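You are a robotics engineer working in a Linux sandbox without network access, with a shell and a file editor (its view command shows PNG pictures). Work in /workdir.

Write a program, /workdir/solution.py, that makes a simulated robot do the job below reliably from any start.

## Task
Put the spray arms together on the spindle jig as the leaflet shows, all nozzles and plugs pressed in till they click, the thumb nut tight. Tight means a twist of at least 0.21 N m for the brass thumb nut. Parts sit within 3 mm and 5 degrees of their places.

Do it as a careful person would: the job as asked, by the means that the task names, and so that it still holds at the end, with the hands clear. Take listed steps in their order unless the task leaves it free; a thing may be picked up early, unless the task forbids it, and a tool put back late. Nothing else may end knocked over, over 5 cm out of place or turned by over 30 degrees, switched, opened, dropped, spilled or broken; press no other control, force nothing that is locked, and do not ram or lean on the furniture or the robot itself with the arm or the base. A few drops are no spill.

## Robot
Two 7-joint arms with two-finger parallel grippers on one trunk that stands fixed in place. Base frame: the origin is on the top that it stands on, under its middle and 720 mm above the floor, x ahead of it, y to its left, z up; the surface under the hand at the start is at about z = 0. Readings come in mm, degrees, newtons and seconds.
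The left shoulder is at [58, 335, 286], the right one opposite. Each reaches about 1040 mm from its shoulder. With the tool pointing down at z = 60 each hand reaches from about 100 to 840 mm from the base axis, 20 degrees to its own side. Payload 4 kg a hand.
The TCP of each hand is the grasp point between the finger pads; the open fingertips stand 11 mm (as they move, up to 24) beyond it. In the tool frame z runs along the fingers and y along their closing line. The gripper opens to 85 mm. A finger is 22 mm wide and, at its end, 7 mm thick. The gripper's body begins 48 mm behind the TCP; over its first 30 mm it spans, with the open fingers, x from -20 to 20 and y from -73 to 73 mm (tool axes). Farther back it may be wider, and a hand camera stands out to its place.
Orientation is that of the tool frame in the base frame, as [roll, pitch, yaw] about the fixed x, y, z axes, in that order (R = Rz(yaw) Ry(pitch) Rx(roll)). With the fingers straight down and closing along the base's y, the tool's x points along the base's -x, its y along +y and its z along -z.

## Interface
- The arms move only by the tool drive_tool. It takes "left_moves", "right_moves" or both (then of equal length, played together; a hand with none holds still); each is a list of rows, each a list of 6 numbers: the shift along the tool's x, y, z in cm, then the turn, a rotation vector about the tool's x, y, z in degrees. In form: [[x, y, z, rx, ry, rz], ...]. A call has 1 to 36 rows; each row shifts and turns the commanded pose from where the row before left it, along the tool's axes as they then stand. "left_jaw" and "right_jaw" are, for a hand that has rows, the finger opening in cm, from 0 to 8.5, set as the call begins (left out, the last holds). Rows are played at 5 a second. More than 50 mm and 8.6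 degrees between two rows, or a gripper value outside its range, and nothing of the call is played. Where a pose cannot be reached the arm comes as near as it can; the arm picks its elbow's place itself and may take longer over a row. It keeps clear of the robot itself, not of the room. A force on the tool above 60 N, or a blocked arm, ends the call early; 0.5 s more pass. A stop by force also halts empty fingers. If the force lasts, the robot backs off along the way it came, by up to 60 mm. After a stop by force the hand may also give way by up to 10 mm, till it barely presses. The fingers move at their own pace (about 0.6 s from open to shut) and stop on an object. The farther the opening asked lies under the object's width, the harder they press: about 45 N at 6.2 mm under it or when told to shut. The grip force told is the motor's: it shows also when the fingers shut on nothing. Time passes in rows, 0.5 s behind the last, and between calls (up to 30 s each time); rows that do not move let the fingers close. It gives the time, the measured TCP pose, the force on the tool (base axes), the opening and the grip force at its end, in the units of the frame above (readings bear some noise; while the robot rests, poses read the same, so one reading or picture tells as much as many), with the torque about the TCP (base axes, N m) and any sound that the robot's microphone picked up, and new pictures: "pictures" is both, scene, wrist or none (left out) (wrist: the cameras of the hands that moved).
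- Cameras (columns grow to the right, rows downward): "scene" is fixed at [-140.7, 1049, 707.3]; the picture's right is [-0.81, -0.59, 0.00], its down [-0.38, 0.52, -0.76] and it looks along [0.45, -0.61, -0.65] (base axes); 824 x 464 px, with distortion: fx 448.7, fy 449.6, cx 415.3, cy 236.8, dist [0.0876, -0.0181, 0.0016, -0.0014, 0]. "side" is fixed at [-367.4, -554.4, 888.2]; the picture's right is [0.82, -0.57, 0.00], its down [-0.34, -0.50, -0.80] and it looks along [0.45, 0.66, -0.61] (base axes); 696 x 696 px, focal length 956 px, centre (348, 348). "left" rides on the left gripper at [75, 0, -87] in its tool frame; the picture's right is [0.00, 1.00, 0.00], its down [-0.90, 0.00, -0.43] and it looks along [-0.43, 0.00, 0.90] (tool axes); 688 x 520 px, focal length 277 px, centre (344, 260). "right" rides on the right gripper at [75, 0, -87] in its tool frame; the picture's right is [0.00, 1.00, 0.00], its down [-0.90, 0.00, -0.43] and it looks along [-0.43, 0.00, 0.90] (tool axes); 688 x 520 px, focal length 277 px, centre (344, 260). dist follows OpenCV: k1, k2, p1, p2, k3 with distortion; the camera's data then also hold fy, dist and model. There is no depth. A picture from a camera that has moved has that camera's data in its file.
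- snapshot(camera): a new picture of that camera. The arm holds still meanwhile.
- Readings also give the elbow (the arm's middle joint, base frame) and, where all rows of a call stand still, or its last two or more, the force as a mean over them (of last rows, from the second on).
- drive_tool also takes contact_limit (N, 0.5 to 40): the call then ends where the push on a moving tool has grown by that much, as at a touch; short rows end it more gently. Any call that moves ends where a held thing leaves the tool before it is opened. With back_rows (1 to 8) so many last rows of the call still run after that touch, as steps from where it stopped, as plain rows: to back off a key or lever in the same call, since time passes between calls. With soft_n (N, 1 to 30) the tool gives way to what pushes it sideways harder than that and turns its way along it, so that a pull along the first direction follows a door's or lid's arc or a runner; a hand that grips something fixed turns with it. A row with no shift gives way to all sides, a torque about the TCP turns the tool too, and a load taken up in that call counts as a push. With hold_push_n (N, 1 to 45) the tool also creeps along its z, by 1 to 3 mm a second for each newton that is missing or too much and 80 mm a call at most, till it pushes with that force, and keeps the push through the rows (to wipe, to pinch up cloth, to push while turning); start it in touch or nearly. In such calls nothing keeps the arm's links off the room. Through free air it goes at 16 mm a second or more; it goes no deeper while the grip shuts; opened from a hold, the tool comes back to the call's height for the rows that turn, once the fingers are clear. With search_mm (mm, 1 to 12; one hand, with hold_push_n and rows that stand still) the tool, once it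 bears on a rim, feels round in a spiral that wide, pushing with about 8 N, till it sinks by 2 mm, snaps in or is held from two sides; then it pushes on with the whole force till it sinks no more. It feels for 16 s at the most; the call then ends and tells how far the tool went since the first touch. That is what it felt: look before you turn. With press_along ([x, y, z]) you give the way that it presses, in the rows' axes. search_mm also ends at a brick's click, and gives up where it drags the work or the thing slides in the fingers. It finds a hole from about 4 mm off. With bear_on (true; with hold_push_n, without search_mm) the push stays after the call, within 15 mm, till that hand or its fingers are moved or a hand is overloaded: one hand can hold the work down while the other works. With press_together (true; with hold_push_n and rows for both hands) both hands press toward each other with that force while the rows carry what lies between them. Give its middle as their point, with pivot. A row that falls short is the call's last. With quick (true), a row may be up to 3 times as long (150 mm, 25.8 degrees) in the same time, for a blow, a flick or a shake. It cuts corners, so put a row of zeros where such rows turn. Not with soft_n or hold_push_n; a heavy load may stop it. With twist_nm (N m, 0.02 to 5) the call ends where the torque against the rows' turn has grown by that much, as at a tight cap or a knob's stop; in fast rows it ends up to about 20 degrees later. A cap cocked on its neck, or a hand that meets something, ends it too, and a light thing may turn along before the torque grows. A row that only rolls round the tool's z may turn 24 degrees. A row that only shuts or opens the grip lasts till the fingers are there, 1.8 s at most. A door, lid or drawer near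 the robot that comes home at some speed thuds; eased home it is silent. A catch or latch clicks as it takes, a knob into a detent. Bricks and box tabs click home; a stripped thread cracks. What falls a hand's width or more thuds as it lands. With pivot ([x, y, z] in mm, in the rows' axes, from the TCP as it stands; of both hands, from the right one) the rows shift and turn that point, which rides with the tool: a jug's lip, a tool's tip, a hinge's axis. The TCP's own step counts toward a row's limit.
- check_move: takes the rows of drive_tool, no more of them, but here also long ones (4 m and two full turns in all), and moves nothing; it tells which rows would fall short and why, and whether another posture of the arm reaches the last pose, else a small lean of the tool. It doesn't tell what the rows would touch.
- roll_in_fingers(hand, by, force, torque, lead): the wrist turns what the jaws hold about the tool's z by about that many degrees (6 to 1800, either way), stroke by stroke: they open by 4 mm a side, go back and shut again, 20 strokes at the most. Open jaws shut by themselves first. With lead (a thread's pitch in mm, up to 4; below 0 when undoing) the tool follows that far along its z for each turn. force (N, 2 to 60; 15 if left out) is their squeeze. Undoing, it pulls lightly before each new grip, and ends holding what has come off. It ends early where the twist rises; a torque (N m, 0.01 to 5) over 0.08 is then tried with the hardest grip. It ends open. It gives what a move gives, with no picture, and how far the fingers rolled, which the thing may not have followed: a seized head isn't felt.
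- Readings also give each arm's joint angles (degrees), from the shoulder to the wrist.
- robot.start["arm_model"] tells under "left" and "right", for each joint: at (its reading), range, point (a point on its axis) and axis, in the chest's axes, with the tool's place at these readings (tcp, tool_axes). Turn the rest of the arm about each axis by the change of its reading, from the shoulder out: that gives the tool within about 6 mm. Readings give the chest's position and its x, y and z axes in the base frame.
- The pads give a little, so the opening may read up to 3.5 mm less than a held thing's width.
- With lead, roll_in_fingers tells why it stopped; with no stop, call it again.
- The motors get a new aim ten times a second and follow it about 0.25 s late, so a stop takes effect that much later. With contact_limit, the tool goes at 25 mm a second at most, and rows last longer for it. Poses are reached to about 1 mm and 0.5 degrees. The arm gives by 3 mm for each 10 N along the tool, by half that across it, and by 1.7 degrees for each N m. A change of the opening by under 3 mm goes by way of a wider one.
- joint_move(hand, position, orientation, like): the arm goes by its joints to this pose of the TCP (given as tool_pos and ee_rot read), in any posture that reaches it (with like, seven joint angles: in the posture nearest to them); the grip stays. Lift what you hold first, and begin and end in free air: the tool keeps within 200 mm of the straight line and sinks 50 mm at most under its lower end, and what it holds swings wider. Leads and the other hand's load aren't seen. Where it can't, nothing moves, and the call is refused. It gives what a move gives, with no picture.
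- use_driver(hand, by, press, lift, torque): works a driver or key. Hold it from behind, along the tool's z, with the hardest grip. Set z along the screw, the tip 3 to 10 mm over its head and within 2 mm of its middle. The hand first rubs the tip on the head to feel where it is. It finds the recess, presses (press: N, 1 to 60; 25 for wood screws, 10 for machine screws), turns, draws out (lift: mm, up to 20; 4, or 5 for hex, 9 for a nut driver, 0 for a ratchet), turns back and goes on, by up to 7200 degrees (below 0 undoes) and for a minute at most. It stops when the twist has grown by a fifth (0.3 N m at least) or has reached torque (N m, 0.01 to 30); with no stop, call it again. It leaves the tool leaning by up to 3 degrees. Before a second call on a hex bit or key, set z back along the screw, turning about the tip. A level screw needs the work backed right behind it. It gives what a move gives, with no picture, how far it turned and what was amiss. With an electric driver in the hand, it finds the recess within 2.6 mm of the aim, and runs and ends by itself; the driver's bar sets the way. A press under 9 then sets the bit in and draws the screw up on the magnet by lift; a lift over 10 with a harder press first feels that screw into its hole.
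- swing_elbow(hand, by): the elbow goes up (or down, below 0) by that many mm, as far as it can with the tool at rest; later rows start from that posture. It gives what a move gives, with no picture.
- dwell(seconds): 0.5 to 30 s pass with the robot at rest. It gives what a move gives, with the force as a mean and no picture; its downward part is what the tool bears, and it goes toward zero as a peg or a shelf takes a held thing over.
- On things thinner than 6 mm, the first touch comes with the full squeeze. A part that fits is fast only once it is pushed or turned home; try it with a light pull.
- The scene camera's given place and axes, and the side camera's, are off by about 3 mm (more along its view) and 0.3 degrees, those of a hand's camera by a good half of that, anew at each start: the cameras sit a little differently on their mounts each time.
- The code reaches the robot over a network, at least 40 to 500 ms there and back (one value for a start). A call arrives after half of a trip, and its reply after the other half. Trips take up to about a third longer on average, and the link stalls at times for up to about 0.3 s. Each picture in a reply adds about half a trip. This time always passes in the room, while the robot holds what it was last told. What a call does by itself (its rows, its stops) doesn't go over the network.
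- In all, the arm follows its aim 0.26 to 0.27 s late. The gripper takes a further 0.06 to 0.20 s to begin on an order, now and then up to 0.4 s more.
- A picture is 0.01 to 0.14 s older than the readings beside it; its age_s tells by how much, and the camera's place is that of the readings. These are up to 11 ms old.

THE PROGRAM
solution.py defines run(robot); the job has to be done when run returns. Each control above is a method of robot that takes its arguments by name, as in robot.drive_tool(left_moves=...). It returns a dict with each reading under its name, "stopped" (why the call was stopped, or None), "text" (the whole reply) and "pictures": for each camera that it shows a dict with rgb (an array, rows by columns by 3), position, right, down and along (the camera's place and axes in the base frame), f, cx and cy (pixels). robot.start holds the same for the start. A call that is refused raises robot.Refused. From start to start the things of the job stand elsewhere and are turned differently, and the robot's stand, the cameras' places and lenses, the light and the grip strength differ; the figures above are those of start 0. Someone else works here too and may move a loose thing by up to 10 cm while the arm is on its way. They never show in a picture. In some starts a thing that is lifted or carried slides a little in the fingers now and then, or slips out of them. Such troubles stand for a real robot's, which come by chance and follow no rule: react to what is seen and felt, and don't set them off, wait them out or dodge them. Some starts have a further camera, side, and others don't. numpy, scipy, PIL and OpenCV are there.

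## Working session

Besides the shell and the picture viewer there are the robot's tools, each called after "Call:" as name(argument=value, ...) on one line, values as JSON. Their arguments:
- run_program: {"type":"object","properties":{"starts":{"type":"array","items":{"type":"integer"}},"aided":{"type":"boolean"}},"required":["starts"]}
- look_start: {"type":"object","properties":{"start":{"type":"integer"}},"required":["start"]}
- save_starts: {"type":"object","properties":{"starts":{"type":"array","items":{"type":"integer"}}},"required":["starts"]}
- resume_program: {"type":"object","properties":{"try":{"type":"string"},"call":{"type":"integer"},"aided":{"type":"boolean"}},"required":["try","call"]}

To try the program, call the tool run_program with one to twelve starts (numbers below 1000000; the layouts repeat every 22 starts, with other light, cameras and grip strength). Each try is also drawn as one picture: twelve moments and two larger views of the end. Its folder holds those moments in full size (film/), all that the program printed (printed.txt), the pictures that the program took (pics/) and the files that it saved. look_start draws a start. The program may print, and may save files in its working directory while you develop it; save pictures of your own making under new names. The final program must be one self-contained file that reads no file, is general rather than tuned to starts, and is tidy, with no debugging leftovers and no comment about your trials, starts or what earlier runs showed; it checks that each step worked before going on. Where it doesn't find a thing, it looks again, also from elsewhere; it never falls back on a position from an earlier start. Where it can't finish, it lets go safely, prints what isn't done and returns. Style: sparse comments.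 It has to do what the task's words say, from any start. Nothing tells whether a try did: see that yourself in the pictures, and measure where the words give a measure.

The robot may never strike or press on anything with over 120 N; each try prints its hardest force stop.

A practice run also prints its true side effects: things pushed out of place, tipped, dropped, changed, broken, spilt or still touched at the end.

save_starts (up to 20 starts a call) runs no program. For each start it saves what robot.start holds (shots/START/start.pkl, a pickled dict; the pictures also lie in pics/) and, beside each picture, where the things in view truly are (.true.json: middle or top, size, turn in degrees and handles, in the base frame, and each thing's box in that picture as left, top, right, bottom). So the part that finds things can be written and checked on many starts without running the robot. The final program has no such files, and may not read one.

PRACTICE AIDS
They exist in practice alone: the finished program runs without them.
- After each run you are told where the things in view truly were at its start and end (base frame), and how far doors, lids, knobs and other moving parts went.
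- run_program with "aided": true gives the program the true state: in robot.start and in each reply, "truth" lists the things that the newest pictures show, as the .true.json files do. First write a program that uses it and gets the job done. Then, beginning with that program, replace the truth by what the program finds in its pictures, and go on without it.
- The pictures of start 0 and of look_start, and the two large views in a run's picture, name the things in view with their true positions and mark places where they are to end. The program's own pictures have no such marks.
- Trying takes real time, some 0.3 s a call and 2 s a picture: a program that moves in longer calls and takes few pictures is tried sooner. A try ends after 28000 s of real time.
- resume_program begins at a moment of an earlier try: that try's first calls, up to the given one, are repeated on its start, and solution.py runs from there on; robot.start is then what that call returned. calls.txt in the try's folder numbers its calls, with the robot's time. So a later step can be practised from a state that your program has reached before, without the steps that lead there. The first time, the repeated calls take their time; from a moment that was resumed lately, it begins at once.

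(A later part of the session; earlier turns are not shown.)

Call:
run_program(starts=[34,0,1,2,3,4,5,6,7,9,11,21], aided=true)

```text
start 34: the program ran to its end; ended at 873 s after 403 calls; force stops 0; side effects: none; picture: runs/020_start34/film.png
truly, at the start (base frame, mm): wash arm middle [339.0, 608.0, 9.0], turned -4.0 degrees; rinse arm middle [319.0, 169.0, 8.0], turned 3.0 degrees; bearing bush middle [593.0, 630.0, 6.0], turned -12.0 degrees; spacer sleeve middle [540.0, 640.0, 14.0], turned -55.0 degrees; thrust ring middle [582.0, 30.0, 5.0], turned -39.0 degrees; wash nozzle middle [231.0, 808.0, 12.0], turned 106.0 degrees; wash nozzle middle [345.0, 807.0, 12.0], turned -73.0 degrees; wash nozzle middle [67.0, 677.0, 12.0], turned 132.0 degrees; large end plug middle [414.0, 823.0, 12.0], turned -16.0 degrees; wash nozzle middle [126.0, 679.0, 12.0], turned -135.0 degrees; wash nozzle middle [622.0, 728.0, 12.0], turned 114.0 degrees; wash nozzle middle [123.0, 453.0, 12.0], turned 115.0 degrees; large end plug middle [426.0, 764.0, 12.0], turned -22.0 degrees; rinse nozzle middle [420.0, 113.0, 12.0], turned 88.0 degrees; small end plug middle [491.0, 75.0, 12.0], turned -26.0 degrees; small end plug middle [168.0, 66.0, 12.0], turned 135.0 degrees
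truly, at the end (base frame, mm): wash arm middle [345.0, 371.0, 41.0], turned 90.0 degrees; rinse arm middle [345.0, 370.0, 85.0], turned 0.0 degrees; spacer sleeve middle [345.0, 370.0, 64.0], turned -31.0 degrees; thrust ring middle [346.0, 370.0, 97.0], turned -64.0 degrees; wash nozzle middle [345.0, 421.0, 53.0], turned 62.0 degrees; wash nozzle middle [345.0, 450.0, 53.0], turned -154.0 degrees; wash nozzle middle [345.0, 263.0, 53.0], turned -167.0 degrees; large end plug middle [346.0, 511.0, 53.0], turned -61.0 degrees; wash nozzle middle [345.0, 292.0, 53.0], turned 114.0 degrees; wash nozzle middle [346.0, 479.0, 53.0], turned 123.0 degrees; wash nozzle middle [345.0, 321.0, 53.0], turned 33.0 degrees; large end plug middle [345.0, 231.0, 53.0], turned -121.0 degrees; rinse nozzle middle [397.0, 370.0, 95.0], turned 106.0 degrees; small end plug middle [225.0, 371.0, 96.0], turned 16.0 degrees; small end plug middle [465.0, 370.0, 96.0], turned -137.0 degrees; rinse nozzle middle [293.0, 370.0, 95.0], turned 5.0 degrees
the wash nozzle was not where it had been seen
The spray arms are assembled and the thumb nut is tight.

start 0: the program ran to its end; ended at 621 s after 308 calls; force stops 0; side effects: none; picture: runs/020_start0/film.png
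truly, at the start (base frame, mm): wash arm middle [205.0, 538.0, 9.0], turned 4.0 degrees; rinse arm middle [298.0, 86.0, 8.0], turned -8.0 degrees; bearing bush middle [541.0, 581.0, 6.0], turned -140.0 degrees; spacer sleeve middle [609.0, 636.0, 14.0], turned -97.0 degrees; thrust ring middle [385.0, 10.0, 5.0], turned 40.0 degrees; wash nozzle middle [49.0, 638.0, 12.0], turned -171.0 degrees; wash nozzle middle [478.0, 579.0, 12.0], turned 77.0 degrees; wash nozzle middle [537.0, 737.0, 12.0], turned 3.0 degrees; large end plug middle [429.0, 641.0, 12.0], turned -106.0 degrees; wash nozzle middle [118.0, 695.0, 12.0], turned -39.0 degrees; wash nozzle middle [77.0, 744.0, 12.0], turned 91.0 degrees; wash nozzle middle [306.0, 774.0, 12.0], turned 154.0 degrees; large end plug middle [372.0, 741.0, 12.0], turned 174.0 degrees; rinse nozzle middle [343.0, -10.0, 12.0], turned 90.0 degrees; small end plug middle [73.0, -42.0, 12.0], turned 66.0 degrees; small end plug middle [479.0, 47.0, 12.0], turned -89.0 degrees
truly, at the end (base frame, mm): wash arm middle [295.0, 320.0, 41.0], turned 90.0 degrees; rinse arm middle [296.0, 320.0, 86.0], turned 0.0 degrees; spacer sleeve middle [295.0, 321.0, 64.0], turned 166.0 degrees; thrust ring middle [385.0, 10.0, 5.0], turned 40.0 degrees; wash nozzle middle [296.0, 428.0, 53.0], turned 58.0 degrees; wash nozzle middle [295.0, 370.0, 53.0], turned 96.0 degrees; wash nozzle middle [296.0, 399.0, 53.0], turned 152.0 degrees; large end plug middle [296.0, 460.0, 53.0], turned -105.0 degrees; wash nozzle middle [295.0, 212.0, 53.0], turned -153.0 degrees; wash nozzle middle [295.0, 241.0, 53.0], turned 7.0 degrees; wash nozzle middle [295.0, 270.0, 53.0], turned 133.0 degrees; large end plug middle [295.0, 180.0, 53.0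], turned 68.0 degrees; rinse nozzle middle [348.0, 320.0, 96.0], turned 99.0 degrees; small end plug middle [73.0, -42.0, 12.0], turned 66.0 degrees; small end plug middle [416.0, 320.0, 95.0], turned -63.0 degrees; rinse nozzle middle [244.0, 320.0, 96.0], turned -163.0 degrees
there is no room to handle the small end plug
there is no room to handle the small end plug
there is no room to handle the small end plug
there is no room to handle the small end plug
there is no room to handle the small end plug
there is no room to handle the small end plug
there is no room to handle the small end plug
there is no room to handle the small end plug
Not done: there is no room to handle the small end plug

start 1: the program ran to its end; ended at 824 s after 392 calls; force stops 0; side effects: none; picture: runs/020_start1/film.png
truly, at the start (base frame, mm): wash arm middle [334.0, 494.0, 9.0], turned -5.0 degrees; rinse arm middle [321.0, 45.0, 8.0], turned 11.0 degrees; bearing bush middle [471.0, 629.0, 6.0], turned 165.0 degrees; spacer sleeve middle [453.0, 570.0, 14.0], turned -18.0 degrees; thrust ring middle [171.0, -35.0, 5.0], turned -89.0 degrees; wash nozzle middle [263.0, 699.0, 12.0], turned -146.0 degrees; wash nozzle middle [179.0, 721.0, 12.0], turned -153.0 degrees; wash nozzle middle [496.0, 563.0, 12.0], turned -54.0 degrees; large end plug middle [144.0, 263.0, 12.0], turned -104.0 degrees; wash nozzle middle [399.0, 709.0, 12.0], turned 175.0 degrees; wash nozzle middle [178.0, 413.0, 12.0], turned -125.0 degrees; wash nozzle middle [185.0, 612.0, 12.0], turned 164.0 degrees; large end plug middle [326.0, 686.0, 12.0], turned 55.0 degrees; rinse nozzle middle [580.0, -111.0, 12.0], turned -39.0 degrees; small end plug middle [136.0, 182.0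, 12.0], turned -16.0 degrees; small end plug middle [94.0, -26.0, 12.0], turned 166.0 degrees
truly, at the end (base frame, mm): wash arm middle [345.0, 270.0, 41.0], turned -90.0 degrees; rinse arm middle [346.0, 270.0, 85.0], turned -180.0 degrees; bearing bush middle [346.0, 270.0, 26.0], turned 84.0 degrees; spacer sleeve middle [346.0, 270.0, 64.0], turned -105.0 degrees; thrust ring middle [345.0, 270.0, 97.0], turned -15.0 degrees; wash nozzle middle [345.0, 220.0, 53.0], turned -154.0 degrees; wash nozzle middle [345.0, 378.0, 53.0], turned 152.0 degrees; wash nozzle middle [346.0, 191.0, 53.0], turned -62.0 degrees; large end plug middle [344.0, 410.0, 53.0], turned -113.0 degrees; wash nozzle middle [346.0, 162.0, 53.0], turned 174.0 degrees; wash nozzle middle [345.0, 320.0, 53.0], turned -73.0 degrees; wash nozzle middle [345.0, 349.0, 53.0], turned 45.0 degrees; large end plug middle [346.0, 130.0, 53.0], turned 33.0 degrees; rinse nozzle middle [431.0, 270.0, 96.0], turned 63.0 degrees; small end plug middle [226.0, 269.0, 96.0], turned -10.0 degrees; small end plug middle [466.0, 271.0, 95.0], turned -166.0 degrees
the large end plug was not where it had been seen
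the large end plug was not where it had been seen
there is no clear way for the hand
there is no clear way for the hand
there is no clear way for the hand
The spray arms are assembled and the thumb nut is tight.

start 2: the program ran to its end; ended at 905 s after 386 calls; force stops 0; side effects: none; picture: runs/020_start2/film.png
truly, at the start (base frame, mm): wash arm middle [336.0, 594.0, 9.0], turned -2.0 degrees; rinse arm middle [354.0, 153.0, 8.0], turned -2.0 degrees; bearing bush middle [449.0, 806.0, 6.0], turned -134.0 degrees; spacer sleeve middle [519.0, 676.0, 14.0], turned -19.0 degrees; thrust ring middle [640.0, 29.0, 5.0], turned 114.0 degrees; wash nozzle middle [427.0, 657.0, 12.0], turned 172.0 degrees; wash nozzle middle [146.0, 381.0, 12.0], turned -61.0 degrees; wash nozzle middle [607.0, 711.0, 12.0], turned -72.0 degrees; large end plug middle [438.0, 716.0, 12.0], turned -109.0 degrees; wash nozzle middle [155.0, 437.0, 12.0], turned -65.0 degrees; wash nozzle middle [158.0, 475.0, 12.0], turned 159.0 degrees; wash nozzle middle [152.0, 608.0, 12.0], turned -162.0 degrees; large end plug middle [119.0, 768.0, 12.0], turned 4.0 degrees; rinse nozzle middle [142.0, 279.0, 12.0], turned 170.0 degrees; small end plug middle [88.0, 98.0, 12.0], turned -57.0 degrees; small end plug middle [589.0, 80.0, 12.0], turned 131.0 degrees
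truly, at the end (base frame, mm): wash arm middle [345.0, 370.0, 41.0], turned 90.0 degrees; rinse arm middle [345.0, 370.0, 85.0], turned 0.0 degrees; bearing bush middle [344.0, 370.0, 26.0], turned -161.0 degrees; spacer sleeve middle [344.0, 370.0, 64.0], turned -15.0 degrees; thrust ring middle [345.0, 369.0, 97.0], turned 94.0 degrees; wash nozzle middle [345.0, 449.0, 53.0], turned 150.0 degrees; wash nozzle middle [345.0, 320.0, 53.0], turned -132.0 degrees; wash nozzle middle [345.0, 478.0, 53.0], turned -91.0 degrees; large end plug middle [345.0, 510.0, 53.0], turned -91.0 degrees; wash nozzle middle [345.0, 291.0, 53.0], turned -35.0 degrees; wash nozzle middle [345.0, 262.0, 53.0], turned 164.0 degrees; wash nozzle middle [345.0, 420.0, 53.0], turned 96.0 degrees; large end plug middle [345.0, 230.0, 53.0], turned -70.0 degrees; rinse nozzle middle [293.0, 370.0, 96.0], turned 171.0 degrees; small end plug middle [225.0, 371.0, 96.0], turned -72.0 degrees; small end plug middle [465.0, 369.0, 96.0], turned -166.0 degrees
the spacer sleeve was not where it had been seen
the rinse nozzle slipped out of the fingers
The spray arms are assembled and the thumb nut is tight.

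start 3: the program ran to its end; ended at 857 s after 378 calls; force stops 0; side effects: none; picture: runs/020_start3/film.png
truly, at the start (base frame, mm): wash arm middle [262.0, 580.0, 9.0], turned 5.0 degrees; rinse arm middle [356.0, 162.0, 8.0], turned 1.0 degrees; bearing bush middle [144.0, 680.0, 6.0], turned 46.0 degrees; spacer sleeve middle [505.0, 621.0, 14.0], turned -163.0 degrees; thrust ring middle [83.0, 91.0, 5.0], turned -162.0 degrees; wash nozzle middle [470.0, 677.0, 12.0], turned 59.0 degrees; wash nozzle middle [555.0, 688.0, 12.0], turned 128.0 degrees; wash nozzle middle [515.0, 723.0, 12.0], turned -21.0 degrees; large end plug middle [258.0, 805.0, 12.0], turned 178.0 degrees; wash nozzle middle [96.0, 684.0, 12.0], turned 13.0 degrees; wash nozzle middle [430.0, 649.0, 12.0], turned -92.0 degrees; wash nozzle middle [321.0, 815.0, 12.0], turned 0.0 degrees; large end plug middle [372.0, 837.0, 12.0], turned -33.0 degrees; rinse nozzle middle [162.0, 195.0, 12.0], turned -4.0 degrees; small end plug middle [160.0, 362.0, 12.0], turned -148.0 degrees; small end plug middle [501.0, 8.0, 12.0], turned -159.0 degrees
truly, at the end (base frame, mm): wash arm middle [345.0, 369.0, 41.0], turned 90.0 degrees; rinse arm middle [345.0, 370.0, 85.0], turned 0.0 degrees; spacer sleeve middle [345.0, 370.0, 64.0], turned 136.0 degrees; thrust ring middle [345.0, 370.0, 97.0], turned 170.0 degrees; wash nozzle middle [345.0, 261.0, 53.0], turned 54.0 degrees; wash nozzle middle [345.0, 477.0, 53.0], turned 175.0 degrees; wash nozzle middle [345.0, 448.0, 53.0], turned -55.0 degrees; large end plug middle [345.0, 229.0, 53.0], turned 150.0 degrees; wash nozzle middle [345.0, 319.0, 53.0], turned -9.0 degrees; wash nozzle middle [345.0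, 290.0, 53.0], turned -79.0 degrees; wash nozzle middle [345.0, 419.0, 53.0], turned -43.0 degrees; large end plug middle [345.0, 509.0, 53.0], turned -91.0 degrees; rinse nozzle middle [260.0, 370.0, 96.0], turned 7.0 degrees; small end plug middle [225.0, 370.0, 96.0], turned 130.0 degrees; small end plug middle [466.0, 370.0, 96.0], turned -121.0 degrees; rinse nozzle middle [293.0, 370.0, 96.0], turned 89.0 degrees
the bearing bush was not where it had been seen
The spray arms are assembled and the thumb nut is tight.

start 4: the program ran to its end; ended at 1076 s after 399 calls; force stops 0; side effects: none; picture: runs/020_start4/film.png
truly, at the start (base frame, mm): wash arm middle [364.0, 497.0, 9.0], turned 2.0 degrees; rinse arm middle [342.0, 56.0, 8.0], turned -2.0 degrees; bearing bush middle [435.0, 574.0, 6.0], turned -75.0 degrees; spacer sleeve middle [308.0, 687.0, 14.0], turned -162.0 degrees; thrust ring middle [134.0, 14.0, 5.0], turned 34.0 degrees; wash nozzle middle [46.0, 589.0, 12.0], turned -94.0 degrees; wash nozzle middle [519.0, 552.0, 12.0], turned 102.0 degrees; wash nozzle middle [81.0, 445.0, 12.0], turned -40.0 degrees; large end plug middle [125.0, 710.0, 12.0], turned -130.0 degrees; wash nozzle middle [174.0, 377.0, 12.0], turned -112.0 degrees; wash nozzle middle [429.0, 693.0, 12.0], turned -3.0 degrees; wash nozzle middle [505.0, 601.0, 12.0], turned -60.0 degrees; large end plug middle [576.0, 537.0, 12.0], turned -142.0 degrees; rinse nozzle middle [184.0, 75.0, 12.0], turned 79.0 degrees; small end plug middle [79.0, -54.0, 12.0], turned 27.0 degrees; small end plug middle [398.0, 4.0, 12.0], turned -165.0 degrees
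truly, at the end (base frame, mm): wash arm middle [345.0, 270.0, 41.0], turned -90.0 degrees; rinse arm middle [346.0, 270.0, 86.0], turned 180.0 degrees; bearing bush middle [346.0, 270.0, 26.0], turned -67.0 degrees; spacer sleeve middle [346.0, 270.0, 64.0], turned 107.0 degrees; thrust ring middle [345.0, 270.0, 98.0], turned 54.0 degrees; wash nozzle middle [345.0, 378.0, 53.0], turned -73.0 degrees; wash nozzle middle [345.0, 220.0, 53.0], turned 19.0 degrees; wash nozzle middle [345.0, 320.0, 53.0], turned -42.0 degrees; large end plug middle [345.0, 410.0, 53.0], turned 163.0 degrees; wash nozzle middle [345.0, 349.0, 53.0], turned 164.0 degrees; wash nozzle middle [346.0, 191.0, 53.0], turned -43.0 degrees; wash nozzle middle [346.0, 162.0, 53.0], turned -106.0 degrees; large end plug middle [346.0, 130.0, 53.0], turned 96.0 degrees; rinse nozzle middle [261.0, 271.0, 96.0], turned 83.0 degrees; small end plug middle [226.0, 271.0, 96.0], turned 54.0 degrees; small end plug middle [466.0, 269.0, 96.0], turned -130.0 degrees
the thumb nut slipped out of the fingers
The spray arms are assembled and the thumb nut is tight.

start 5: the program ran to its end; ended at 904 s after 364 calls; force stops 0; side effects: none; picture: runs/020_start5/film.png
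truly, at the start (base frame, mm): wash arm middle [345.0, 512.0, 9.0], turned 1.0 degrees; rinse arm middle [353.0, 73.0, 8.0], turned -2.0 degrees; bearing bush middle [574.0, 627.0, 6.0], turned 165.0 degrees; spacer sleeve middle [510.0, 713.0, 14.0], turned -49.0 degrees; thrust ring middle [108.0, -78.0, 5.0], turned -138.0 degrees; wash nozzle middle [285.0, 717.0, 12.0], turned -78.0 degrees; wash nozzle middle [143.0, 459.0, 12.0], turned 67.0 degrees; wash nozzle middle [55.0, 459.0, 12.0], turned -14.0 degrees; large end plug middle [121.0, 628.0, 12.0], turned -155.0 degrees; wash nozzle middle [332.0, 704.0, 12.0], turned -68.0 degrees; wash nozzle middle [112.0, 579.0, 12.0], turned 14.0 degrees; wash nozzle middle [126.0, 674.0, 12.0], turned -31.0 degrees; large end plug middle [495.0, 589.0, 12.0], turned -40.0 degrees; rinse nozzle middle [560.0, -93.0, 12.0], turned -95.0 degrees; small end plug middle [275.0, 11.0, 12.0], turned 35.0 degrees; small end plug middle [404.0, -42.0, 12.0], turned 86.0 degrees
truly, at the end (base frame, mm): wash arm middle [345.0, 271.0, 41.0], turned -90.0 degrees; rinse arm middle [345.0, 270.0, 85.0], turned 180.0 degrees; bearing bush middle [345.0, 270.0, 26.0], turned 65.0 degrees; spacer sleeve middle [345.0, 271.0, 64.0], turned -46.0 degrees; thrust ring middle [344.0, 270.0, 97.0], turned -71.0 degrees; wash nozzle middle [345.0, 192.0, 53.0], turned -116.0 degrees; wash nozzle middle [345.0, 350.0, 53.0], turned -44.0 degrees; wash nozzle middle [345.0, 321.0, 53.0], turned -12.0 degrees; large end plug middle [346.0, 411.0, 53.0], turned -163.0 degrees; wash nozzle middle [345.0, 163.0, 53.0], turned -71.0 degrees; wash nozzle middle [346.0, 379.0, 53.0], turned -95.0 degrees; wash nozzle middle [345.0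, 221.0, 53.0], turned -56.0 degrees; large end plug middle [344.0, 131.0, 53.0], turned -68.0 degrees; rinse nozzle middle [260.0, 271.0, 95.0], turned 43.0 degrees; small end plug middle [465.0, 269.0, 95.0], turned 126.0 degrees; small end plug middle [225.0, 271.0, 95.0], turned 71.0 degrees
The spray arms are assembled and the thumb nut is tight.

start 6: the program ran to its end; ended at 766 s after 364 calls; force stops 0; side effects: none; picture: runs/020_start6/film.png
truly, at the start (base frame, mm): wash arm middle [350.0, 492.0, 9.0], turned -2.0 degrees; rinse arm middle [350.0, 52.0, 8.0], turned 2.0 degrees; bearing bush middle [225.0, 716.0, 6.0], turned -128.0 degrees; spacer sleeve middle [73.0, 564.0, 14.0], turned 110.0 degrees; thrust ring middle [385.0, -16.0, 5.0], turned 120.0 degrees; wash nozzle middle [292.0, 731.0, 12.0], turned 110.0 degrees; wash nozzle middle [122.0, 399.0, 12.0], turned -51.0 degrees; wash nozzle middle [474.0, 587.0, 12.0], turned 125.0 degrees; large end plug middle [181.0, 359.0, 12.0], turned 1.0 degrees; wash nozzle middle [420.0, 694.0, 12.0], turned 106.0 degrees; wash nozzle middle [496.0, 629.0, 12.0], turned 8.0 degrees; wash nozzle middle [567.0, 518.0, 12.0], turned 16.0 degrees; large end plug middle [284.0, 685.0, 12.0], turned 88.0 degrees; rinse nozzle middle [109.0, 136.0, 12.0], turned -74.0 degrees; small end plug middle [513.0, 19.0, 12.0], turned 22.0 degrees; small end plug middle [55.0, 156.0, 12.0], turned 27.0 degrees
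truly, at the end (base frame, mm): wash arm middle [345.0, 270.0, 41.0], turned -90.0 degrees; rinse arm middle [346.0, 270.0, 85.0], turned -180.0 degrees; bearing bush middle [346.0, 270.0, 26.0], turned -147.0 degrees; spacer sleeve middle [345.0, 270.0, 64.0], turned 7.0 degrees; thrust ring middle [345.0, 271.0, 97.0], turned 123.0 degrees; wash nozzle middle [345.0, 349.0, 53.0], turned 2.0 degrees; wash nozzle middle [345.0, 320.0, 53.0], turned 4.0 degrees; wash nozzle middle [344.0, 378.0, 53.0], turned 123.0 degrees; large end plug middle [344.0, 410.0, 53.0], turned -23.0 degrees; wash nozzle middle [345.0, 220.0, 53.0], turned 40.0 degrees; wash nozzle middle [345.0, 191.0, 53.0], turned 6.0 degrees; wash nozzle middle [346.0, 162.0, 53.0], turned -134.0 degrees; large end plug middle [346.0, 130.0, 53.0], turned 30.0 degrees; rinse nozzle middle [261.0, 269.0, 96.0], turned -83.0 degrees; small end plug middle [466.0, 270.0, 95.0], turned 65.0 degrees; small end plug middle [226.0, 269.0, 96.0], turned 46.0 degrees
The spray arms are assembled and the thumb nut is tight.

start 7: the program ran to its end; ended at 239 s after 125 calls; force stops 0; side effects: none; picture: runs/020_start7/film.png
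truly, at the start (base frame, mm): wash arm middle [207.0, 506.0, 9.0], turned 177.0 degrees; rinse arm middle [331.0, 56.0, 8.0], turned 1.0 degrees; bearing bush middle [609.0, 632.0, 6.0], turned -177.0 degrees; spacer sleeve middle [470.0, 580.0, 14.0], turned -170.0 degrees; thrust ring middle [443.0, -19.0, 5.0], turned -77.0 degrees; wash nozzle middle [212.0, 717.0, 12.0], turned -142.0 degrees; wash nozzle middle [165.0, 587.0, 12.0], turned 55.0 degrees; wash nozzle middle [106.0, 383.0, 12.0], turned 3.0 degrees; large end plug middle [534.0, 572.0, 12.0], turned 69.0 degrees; wash nozzle middle [170.0, 270.0, 12.0], turned 49.0 degrees; wash nozzle middle [499.0, 642.0, 12.0], turned -66.0 degrees; wash nozzle middle [341.0, 705.0, 12.0], turned 153.0 degrees; large end plug middle [663.0, 510.0, 12.0], turned -74.0 degrees; rinse nozzle middle [137.0, 163.0, 12.0], turned -8.0 degrees; small end plug middle [53.0, -129.0, 12.0], turned 147.0 degrees; small end plug middle [135.0, 43.0, 12.0], turned -94.0 degrees
truly, at the end (base frame, mm): wash arm middle [345.0, 270.0, 41.0], turned 90.0 degrees; rinse arm middle [331.0, 56.0, 8.0], turned 1.0 degrees; bearing bush middle [345.0, 270.0, 26.0], turned 82.0 degrees; spacer sleeve middle [470.0, 580.0, 14.0], turned -170.0 degrees; thrust ring middle [443.0, -19.0, 5.0], turned -77.0 degrees; wash nozzle middle [212.0, 717.0, 12.0], turned -142.0 degrees; wash nozzle middle [165.0, 587.0, 12.0], turned 55.0 degrees; wash nozzle middle [345.0, 349.0, 53.0], turned 20.0 degrees; large end plug middle [534.0, 572.0, 12.0], turned 69.0 degrees; wash nozzle middle [170.0, 270.0, 12.0], turned 49.0 degrees; wash nozzle middle [499.0, 642.0, 12.0], turned -66.0 degrees; wash nozzle middle [341.0, 705.0, 12.0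], turned 153.0 degrees; large end plug middle [663.0, 510.0, 12.0], turned -74.0 degrees; rinse nozzle middle [137.0, 163.0, 12.0], turned -8.0 degrees; small end plug middle [53.0, -129.0, 12.0], turned 147.0 degrees; small end plug middle [135.0, 43.0, 12.0], turned -94.0 degrees
the wash nozzle was not where it had been seen
the wash nozzle was not where it had been seen
the wash nozzle was not where it had been seen
the wash nozzle was not where it had been seen
the wash nozzle was not where it had been seen
the wash nozzle was not where it had been seen
the wash nozzle was not where it had been seen
the wash nozzle was not where it had been seen
Not done: the wash nozzle was not where it had been seen

start 9: the program ran to its end; ended at 809 s after 376 calls; force stops 0; side effects: none; picture: runs/020_start9/film.png
truly, at the start (base frame, mm): wash arm middle [251.0, 470.0, 9.0], turned 1.0 degrees; rinse arm middle [272.0, 52.0, 8.0], turned 2.0 degrees; bearing bush middle [570.0, 672.0, 6.0], turned -104.0 degrees; spacer sleeve middle [493.0, 559.0, 14.0], turned 22.0 degrees; thrust ring middle [530.0, -7.0, 5.0], turned 117.0 degrees; wash nozzle middle [373.0, 630.0, 12.0], turned -173.0 degrees; wash nozzle middle [26.0, 543.0, 12.0], turned -103.0 degrees; wash nozzle middle [396.0, 700.0, 12.0], turned -23.0 degrees; large end plug middle [265.0, 727.0, 12.0], turned 0.0 degrees; wash nozzle middle [121.0, 677.0, 12.0], turned 70.0 degrees; wash nozzle middle [370.0, 557.0, 12.0], turned 98.0 degrees; wash nozzle middle [29.0, 642.0, 12.0], turned -103.0 degrees; large end plug middle [435.0, 546.0, 12.0], turned -50.0 degrees; rinse nozzle middle [472.0, 25.0, 12.0], turned -136.0 degrees; small end plug middle [377.0, -29.0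, 12.0], turned 0.0 degrees; small end plug middle [450.0, -48.0, 12.0], turned -36.0 degrees
truly, at the end (base frame, mm): wash arm middle [295.0, 270.0, 41.0], turned -90.0 degrees; rinse arm middle [295.0, 270.0, 85.0], turned 0.0 degrees; bearing bush middle [296.0, 270.0, 26.0], turned 149.0 degrees; spacer sleeve middle [295.0, 269.0, 64.0], turned 20.0 degrees; thrust ring middle [295.0, 270.0, 97.0], turned 157.0 degrees; wash nozzle middle [295.0, 349.0, 53.0], turned 37.0 degrees; wash nozzle middle [295.0, 320.0, 53.0], turned -145.0 degrees; wash nozzle middle [296.0, 378.0, 53.0], turned -34.0 degrees; large end plug middle [296.0, 410.0, 53.0], turned -35.0 degrees; wash nozzle middle [295.0, 191.0, 53.0], turned -41.0 degrees; wash nozzle middle [295.0, 162.0, 53.0], turned -10.0 degrees; wash nozzle middle [295.0, 220.0, 53.0], turned -163.0 degrees; large end plug middle [294.0, 130.0, 53.0], turned -64.0 degrees; rinse nozzle middle [380.0, 269.0, 96.0], turned -83.0 degrees; small end plug middle [415.0, 269.0, 95.0], turned 1.0 degrees; small end plug middle [175.0, 270.0, 95.0], turned 86.0 degrees
the thumb nut was not where it had been seen
The spray arms are assembled and the thumb nut is tight.

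start 11: the program ran to its end; ended at 917 s after 412 calls; force stops 0; side effects: none; picture: runs/020_start11/film.png
truly, at the start (base frame, mm): wash arm middle [311.0, 589.0, 9.0], turned 2.0 degrees; rinse arm middle [350.0, 141.0, 8.0], turned 0.0 degrees; bearing bush middle [331.0, 807.0, 6.0], turned 35.0 degrees; spacer sleeve middle [536.0, 787.0, 14.0], turned -133.0 degrees; thrust ring middle [172.0, 136.0, 5.0], turned -85.0 degrees; wash nozzle middle [141.0, 805.0, 12.0], turned 25.0 degrees; wash nozzle middle [576.0, 694.0, 12.0], turned -158.0 degrees; wash nozzle middle [174.0, 526.0, 12.0], turned -61.0 degrees; large end plug middle [52.0, 609.0, 12.0], turned 20.0 degrees; wash nozzle middle [506.0, 676.0, 12.0], turned -144.0 degrees; wash nozzle middle [83.0, 772.0, 12.0], turned -112.0 degrees; wash nozzle middle [477.0, 839.0, 12.0], turned 144.0 degrees; large end plug middle [425.0, 720.0, 12.0], turned 149.0 degrees; rinse nozzle middle [545.0, 126.0, 12.0], turned 68.0 degrees; small end plug middle [493.0, 18.0, 12.0], turned -148.0 degrees; small end plug middle [166.0, 256.0, 12.0], turned 96.0 degrees
truly, at the end (base frame, mm): wash arm middle [345.0, 370.0, 41.0], turned 90.0 degrees; rinse arm middle [346.0, 370.0, 85.0], turned 180.0 degrees; spacer sleeve middle [346.0, 370.0, 64.0], turned 113.0 degrees; thrust ring middle [344.0, 370.0, 97.0], turned -61.0 degrees; wash nozzle middle [345.0, 262.0, 53.0], turned -5.0 degrees; wash nozzle middle [346.0, 449.0, 53.0], turned -170.0 degrees; wash nozzle middle [345.0, 291.0, 53.0], turned -78.0 degrees; large end plug middle [345.0, 230.0, 53.0], turned 44.0 degrees; wash nozzle middle [346.0, 420.0, 53.0], turned 157.0 degrees; wash nozzle middle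 [345.0, 320.0, 53.0], turned 142.0 degrees; wash nozzle middle [346.0, 478.0, 53.0], turned 143.0 degrees; large end plug middle [346.0, 510.0, 53.0], turned 165.0 degrees; rinse nozzle middle [431.0, 369.0, 96.0], turned 126.0 degrees; small end plug middle [466.0, 369.0, 95.0], turned -109.0 degrees; small end plug middle [226.0, 371.0, 96.0], turned 95.0 degrees; rinse nozzle middle [294.0, 370.0, 96.0], turned 45.0 degrees
the wash nozzle was not where it had been seen
The spray arms are assembled and the thumb nut is tight.

start 21: the program ran to its end; ended at 857 s after 393 calls; force stops 0; side effects: none; picture: runs/020_start21/film.png
truly, at the start (base frame, mm): wash arm middle [288.0, 542.0, 9.0], turned -1.0 degrees; rinse arm middle [275.0, 85.0, 8.0], turned -2.0 degrees; bearing bush middle [384.0, 644.0, 6.0], turned 65.0 degrees; spacer sleeve middle [467.0, 771.0, 14.0], turned 104.0 degrees; thrust ring middle [492.0, 63.0, 5.0], turned -70.0 degrees; wash nozzle middle [-18.0, 427.0, 12.0], turned 110.0 degrees; wash nozzle middle [98.0, 581.0, 12.0], turned 100.0 degrees; wash nozzle middle [279.0, 761.0, 12.0], turned 70.0 degrees; large end plug middle [389.0, 749.0, 12.0], turned -28.0 degrees; wash nozzle middle [247.0, 706.0, 16.0], turned 0.0 degrees; wash nozzle middle [101.0, 510.0, 12.0], turned -106.0 degrees; wash nozzle middle [603.0, 698.0, 12.0], turned -164.0 degrees; large end plug middle [531.0, 646.0, 12.0], turned 25.0 degrees; rinse nozzle middle [131.0, 228.0, 12.0], turned -69.0 degrees; small end plug middle [78.0, 247.0, 12.0], turned -29.0 degrees; small end plug middle [-26.0, 138.0, 12.0], turned 142.0 degrees
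truly, at the end (base frame, mm): wash arm middle [295.0, 321.0, 41.0], turned -90.0 degrees; rinse arm middle [295.0, 321.0, 85.0], turned 0.0 degrees; bearing bush middle [295.0, 320.0, 26.0], turned -16.0 degrees; spacer sleeve middle [295.0, 321.0, 64.0], turned 124.0 degrees; thrust ring middle [295.0, 320.0, 97.0], turned -76.0 degrees; wash nozzle middle [295.0, 371.0, 53.0], turned 56.0 degrees; wash nozzle middle [295.0, 400.0, 53.0], turned 118.0 degrees; wash nozzle middle [295.0, 213.0, 53.0], turned -107.0 degrees; large end plug middle [295.0, 461.0, 53.0], turned -76.0 degrees; wash nozzle middle [295.0, 429.0, 53.0], turned -4.0 degrees; wash nozzle middle [295.0, 271.0, 53.0], turned -170.0 degrees; wash nozzle middle [295.0, 242.0, 53.0], turned -134.0 degrees; large end plug middle [295.0, 181.0, 53.0], turned -20.0 degrees; rinse nozzle middle [243.0, 320.0, 96.0], turned -41.0 degrees; small end plug middle [175.0, 320.0, 96.0], turned -27.0 degrees; small end plug middle [416.0, 321.0, 96.0], turned -85.0 degrees
the spacer sleeve slipped out of the fingers
the rinse arm slipped out of the fingers
The spray arms are assembled and the thumb nut is tight.
```

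```bash
cd /workdir
for s in 34 0 1 2 3 4 5 6 7 9 11 21; do echo "== $s: $(grep -c 'stance 0' runs/020_start$s/log.txt) lying; $(grep '^   load' runs/020_start$s/log.txt | python3 -c "
import sys,re
for l in sys.stdin:
    perp=float(re.search(r'perp (\S+)',l).group(1)); m=re.search(r\"'TRUE', \[(.*?)\], (\S+)\)\",l)
    big=m and (max(abs(float(x)) for x in m.group(1).split(','))>1.7 or (3<float(m.group(2))<80))
    if abs(perp)>0.9 or big: print(); print('  ',l.strip()[5:],end='')
")"; done
```

```text
== 34: 2 lying; 
   wash nozzle [-0.01 -0.07  1.89] perp 1.1 7.2 [0.37 0.67] ('TRUE', [1.4, 0.1, -0.6], 90)
   wash nozzle [0.15 0.48 2.48] perp 1.6 -2.6 [0.29 0.79] ('TRUE', [1.8, 0.4, 0.3], 1)
   large end plug [-1.63 -0.22  0.57] perp -1.0 -11.3 [0.53 0.77] ('TRUE', [-0.4, 0.2, -0.0], 0)
== 0: 0 lying; 
   spacer sleeve [-2.93 -0.06  1.87] perp -1.3 -2.3 [0.34 0.89] ('TRUE', [-1.7, -0.4, -1.0], 0)
== 1: 0 lying; 
== 2: 0 lying; 
== 3: 0 lying; 
   rinse arm [0.24 0.82 2.57] perp 1.7 -2.5 [0.23 0.85] ('TRUE', [0.2, 0.5, 2.6], 2)
   small end plug [-0.88  0.68  1.12] perp -0.1 2.6 [0.38 0.74] ('TRUE', [1.7, 0.0, -2.6], 1)
== 4: 0 lying; 
   spacer sleeve [-1.98 -0.08 -0.78] perp -2.1 -1.4 [0.24 0.74] ('TRUE', [-0.4, -0.2, -3.2], 1)
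   thrust ring [-1.1  -0.03  3.99] perp 1.4 -3.3 [0.49 0.73] ('TRUE', [1.2, -0.2, 0.1], 0)
== 5: 0 lying; 
   bearing bush [-1.56 -0.18  0.24] perp -1.1 0.2 [0.24 0.8 ] ('TRUE', [-0.3, -0.2, -1.3], 0)
== 6: 0 lying; 
== 7: 0 lying; 
== 9: 0 lying; 
   wash nozzle [0.38 0.57 1.61] perp 1.2 -2.1 [0.38 0.78] ('TRUE', [1.8, 0.3, 0.1], 1)
== 11: 2 lying; 
   wash nozzle [-0.3   0.14  2.19] perp 1.0 -1.4 [0.37 0.84] ('TRUE', [1.1, 0.1, 0.2], 0)
== 21: 0 lying; 
   thrust ring [-1.46 -0.02  1.32] perp -0.4 16.9 [0.14 0.39] ('TRUE', [-1.4, 0.6, -4.5], 1)
```

```bash
cd /workdir && for s in 2 4 21; do echo "== $s"; grep -B5 -A9 'TROUBLE.*slipped' runs/020_start$s/log.txt | grep -v -e '  look' -e 'elbow' | cut -c1-235 | sed 's/ F \[[^]]*\]//'; done; echo == 7; grep -B3 -A8 -m2 TROUBLE runs/020_start7/log.txt | grep -v -e '  look' | cut -c1-140 | head -12;  echo == 1; grep -v '^  [0-9]' runs/020_start1/log.txt | grep -B3 -A1 TROUBLE | grep -v look | cut -c1-150
```

```text
== 2
  423.0 drive moves=4 limit=4 -> [151.7  44.3  40.   67.4   0.1] gap 25.0 J3 -20  
  424.1 drive moves=2 limit=4 -> [151.3  43.3  33.6  66.9   0. ] gap 25.0 J3 -18  
  425.5 drive moves=2 t_jaw=0.2 -> [151.2  43.4  33.7  66.9  -0.5] gap 13.4 J3 -18  
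   held [-0.48  0.34 -0.56]
  426.9 drive moves=4 -> [151.4  42.2  80.2  67.4   0.3] gap 2.3 J3 -28  
TROUBLE the rinse nozzle slipped out of the fingers
  428.6 drive moves=4 t_jaw=8.5 -> [149.8  37.3 237.9  89.8  11.8] gap 85.5 J3 -30  
  432.6 drive moves=16 t_jaw=8.5 -> [ 221.6   82.1  182.1 -149.8   36.7] gap 85.5 J3 -4  
found rinse nozzle [150.6  42.6   0. ] 0.83 1
plan rinse nozzle [150.65  42.57   0.  ] room 7.0 [150.65  42.57  34.26 131.48   0.  ] stance 1
  436.0 drive moves=12 t_jaw=2.5 -> [ 149.5   42.1   78.1 -228.7   -0.1] gap 24.9 J3 -12  
== 4
  634.6 drive moves=3 limit=4 -> [ 443.2  -84.4   32.5 -187.4    0.1] gap 43.4 J3 -8  
  635.8 drive moves=2 limit=4 -> [ 442.7  -82.5   27.9 -187.4    0.1] gap 43.4 J3 -8  
  637.1 drive moves=2 t_jaw=2.0 -> [ 442.7  -82.7   28.2 -187.4    0.1] gap 32.1 J3 -8  
   held [0.78 0.45 0.49]
  639.8 drive moves=4 -> [ 445.   -82.4   71.1 -187.4    0.1] gap 19.9 J3 -8 stopped in row 4 (left hand): the held thing left the tool 
TROUBLE the thumb nut slipped out of the fingers
  641.6 drive moves=4 t_jaw=8.5 -> [ 407.6  -60.5  234.  -209.9   -0.1] gap 85.6 J3 -15  
  645.3 drive moves=13 t_jaw=8.5 -> [ 484.8  -14.6  181.3 -120.2   37.2] gap 85.6 J3 -8  
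found thumb nut [ 472.8 -127.6   -0. ] 0.63 1
plan thumb nut [ 472.79 -127.56   -0.  ] room 7.0 [ 472.79 -127.56   27.71  262.94    0.  ] stance 1
  647.8 drive moves=6 t_jaw=4.3 -> [ 472.1 -129.    72.8  -97.    -0.1] gap 43.8 J3 18  
== 21
  365.0 drive moves=2 t_jaw=1.2 -> [ 467.9  770.3   39.2 -229.6   10.4] gap 24.1 J3 -5  
   held [0.71 0.39 0.69]
  366.5 drive moves=4 -> [ 468.1  769.5   82.8 -230.3    9.9] gap 24.1 J3 -6  
put spacer sleeve [294.96 320.3   50.  ] room 6.0 [295.21 320.09  89.2  139.99  10.  ]
  369.1 drive moves=12 -> [ 372.9  430.1  162.9 -224.4   10.1] gap 12.4 J3 -10 stopped in row 11 (left hand): the held thing left the tool {'heard': 'thud'}
TROUBLE the spacer sleeve slipped out of the fingers
  371.5 drive moves=5 t_jaw=8.5 -> [ 348.5  519.8  219.2 -254.7  -12.2] gap 85.2 J3 -38  
  373.5 drive moves=6 t_jaw=8.5 -> [ 372.6  391.   194.1 -269.8   25.3] gap 85.2 J3 -29  
found spacer sleeve [405.  596.6  -0. ] 0.88 1
   spare spacer sleeve [286.7 449.4  22. ] 0.55 0
   spare spacer sleeve [318.3 444.3  10. ] 0.28 1
plan spacer sleeve [405.02 596.57  -0.  ] room 6.0 [405.67 595.92  38.4  135.27  10.  ] stance 1
--
  401.3 drive moves=4 limit=4 -> [ 275.9   85.    32.2 -182.5    9.9] gap 47.3 J3 -12  
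  402.4 drive moves=2 limit=4 -> [ 276.8   84.5   27.7 -182.     9.8] gap 47.3 J3 -13  
  403.8 drive moves=2 t_jaw=2.4 -> [ 276.3   84.7   27.4 -182.1    9.9] gap 35.9 J3 -13  
   held [-0.31 -0.78  0.11]
  405.7 drive moves=4 -> [ 276.6   85.9   72.7 -182.5    9.8] gap 24.5 J3 -13 stopped in row 4 (left hand): the held thing left the tool 
TROUBLE the rinse arm slipped out of the fingers
  408.1 drive moves=4 t_jaw=8.5 -> [ 232.9   85.1  231.7 -180.     0.1] gap 84.7 J3 -15  
  411.9 drive moves=11 t_jaw=8.5 -> [ 287.2  123.3  196.3 -105.3   24.9] gap 84.7 J3 1  
found rinse arm [275.5  84.2  -0. ] 0.89 1
plan rinse arm [275.54  84.17  -0.  ] room 7.0 [276.27  84.14  27.34 177.77  10.  ] stance 1
  416.4 drive moves=11 t_jaw=4.7 -> [ 277.1   85.8   72.3 -182.1   10. ] gap 46.9 J3 -9  
== 7
   elbow off [53. -8. -5.]
found wash nozzle [170.1 269.5  -0. ] 0.84 1
TROUBLE the wash nozzle was not where it had been seen
plan wash nozzle [170.15 269.54  -0.  ] room 7.0 [174.55 269.2   37.47 175.62  30.  ] stance 1
  172.1 drive moves=15 t_jaw=2.7 -> [ 174.5  271.    83.  -184.2   30.1] F [-0.2  0.   0.3] gap 27.2 J3 6  
   confirm wash nozzle [0.33 0.38] [0 0]
  175.3 drive moves=10 t_jaw=8.5 -> [ 185.5  209.7  230.4 -255.3   25.2] F [-0.5  0.7  0.3] gap 84.8 J3 -13  
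  177.6 drive moves=6 t_jaw=8.5 -> [130.9 202.8 181.1  59.7  36.9] F [ 0.2 -0.1  0.6] gap 84.9 J3 -30  
found wash nozzle [170.2 269.7  -0. ] 0.8 1
TROUBLE the wash nozzle was not where it had been seen
plan wash nozzle [170.17 269.65  -0.  ] room 7.0 [174.57 269.38  37.47 176.47  30.  ] stance 1
  181.9 drive moves=15 t_jaw=2.7 -> [ 173.2  269.3   82.5 -183.    29.8] F [-0.2 -1.1  1. ] gap 27.3 J3 4  
== 1
found large end plug [143.6 263.   -0. ] 0.84 1
TROUBLE the large end plug was not where it had been seen
plan large end plug [143.63 263.03  -0.  ] room 7.0 [146.52 255.96  36.47 112.22  40.  ] stance 1
--
found large end plug [143.9 263.5  -0. ] 0.84 1
TROUBLE the large end plug was not where it had been seen
plan large end plug [143.94 263.51  -0.  ] room 7.0 [147.58 256.81  36.47 118.49  40.  ] stance 1
--
   beside thrust ring [ 0.49 -0.03] [0.52 0.53]
   held [0.03 0.17 0.26]
put small end plug [465.1  270.24  85.  ] room 6.1 [454.26 263.91 119.89  30.27  46.  ]
TROUBLE there is no clear way for the hand
put small end plug [105.3  -70.34   0.  ] room 7.0 [116.17 -64.06  34.89 210.    46.  ]
TROUBLE there is no clear way for the hand
put small end plug [105.3  -70.34   0.  ] room 7.0 [116.17 -64.06  34.89 210.    46.  ]
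TROUBLE there is no clear way for the hand
put small end plug [105.3  -70.34   0.  ] room 7.0 [116.17 -64.06  34.89 210.    46.  ]
```

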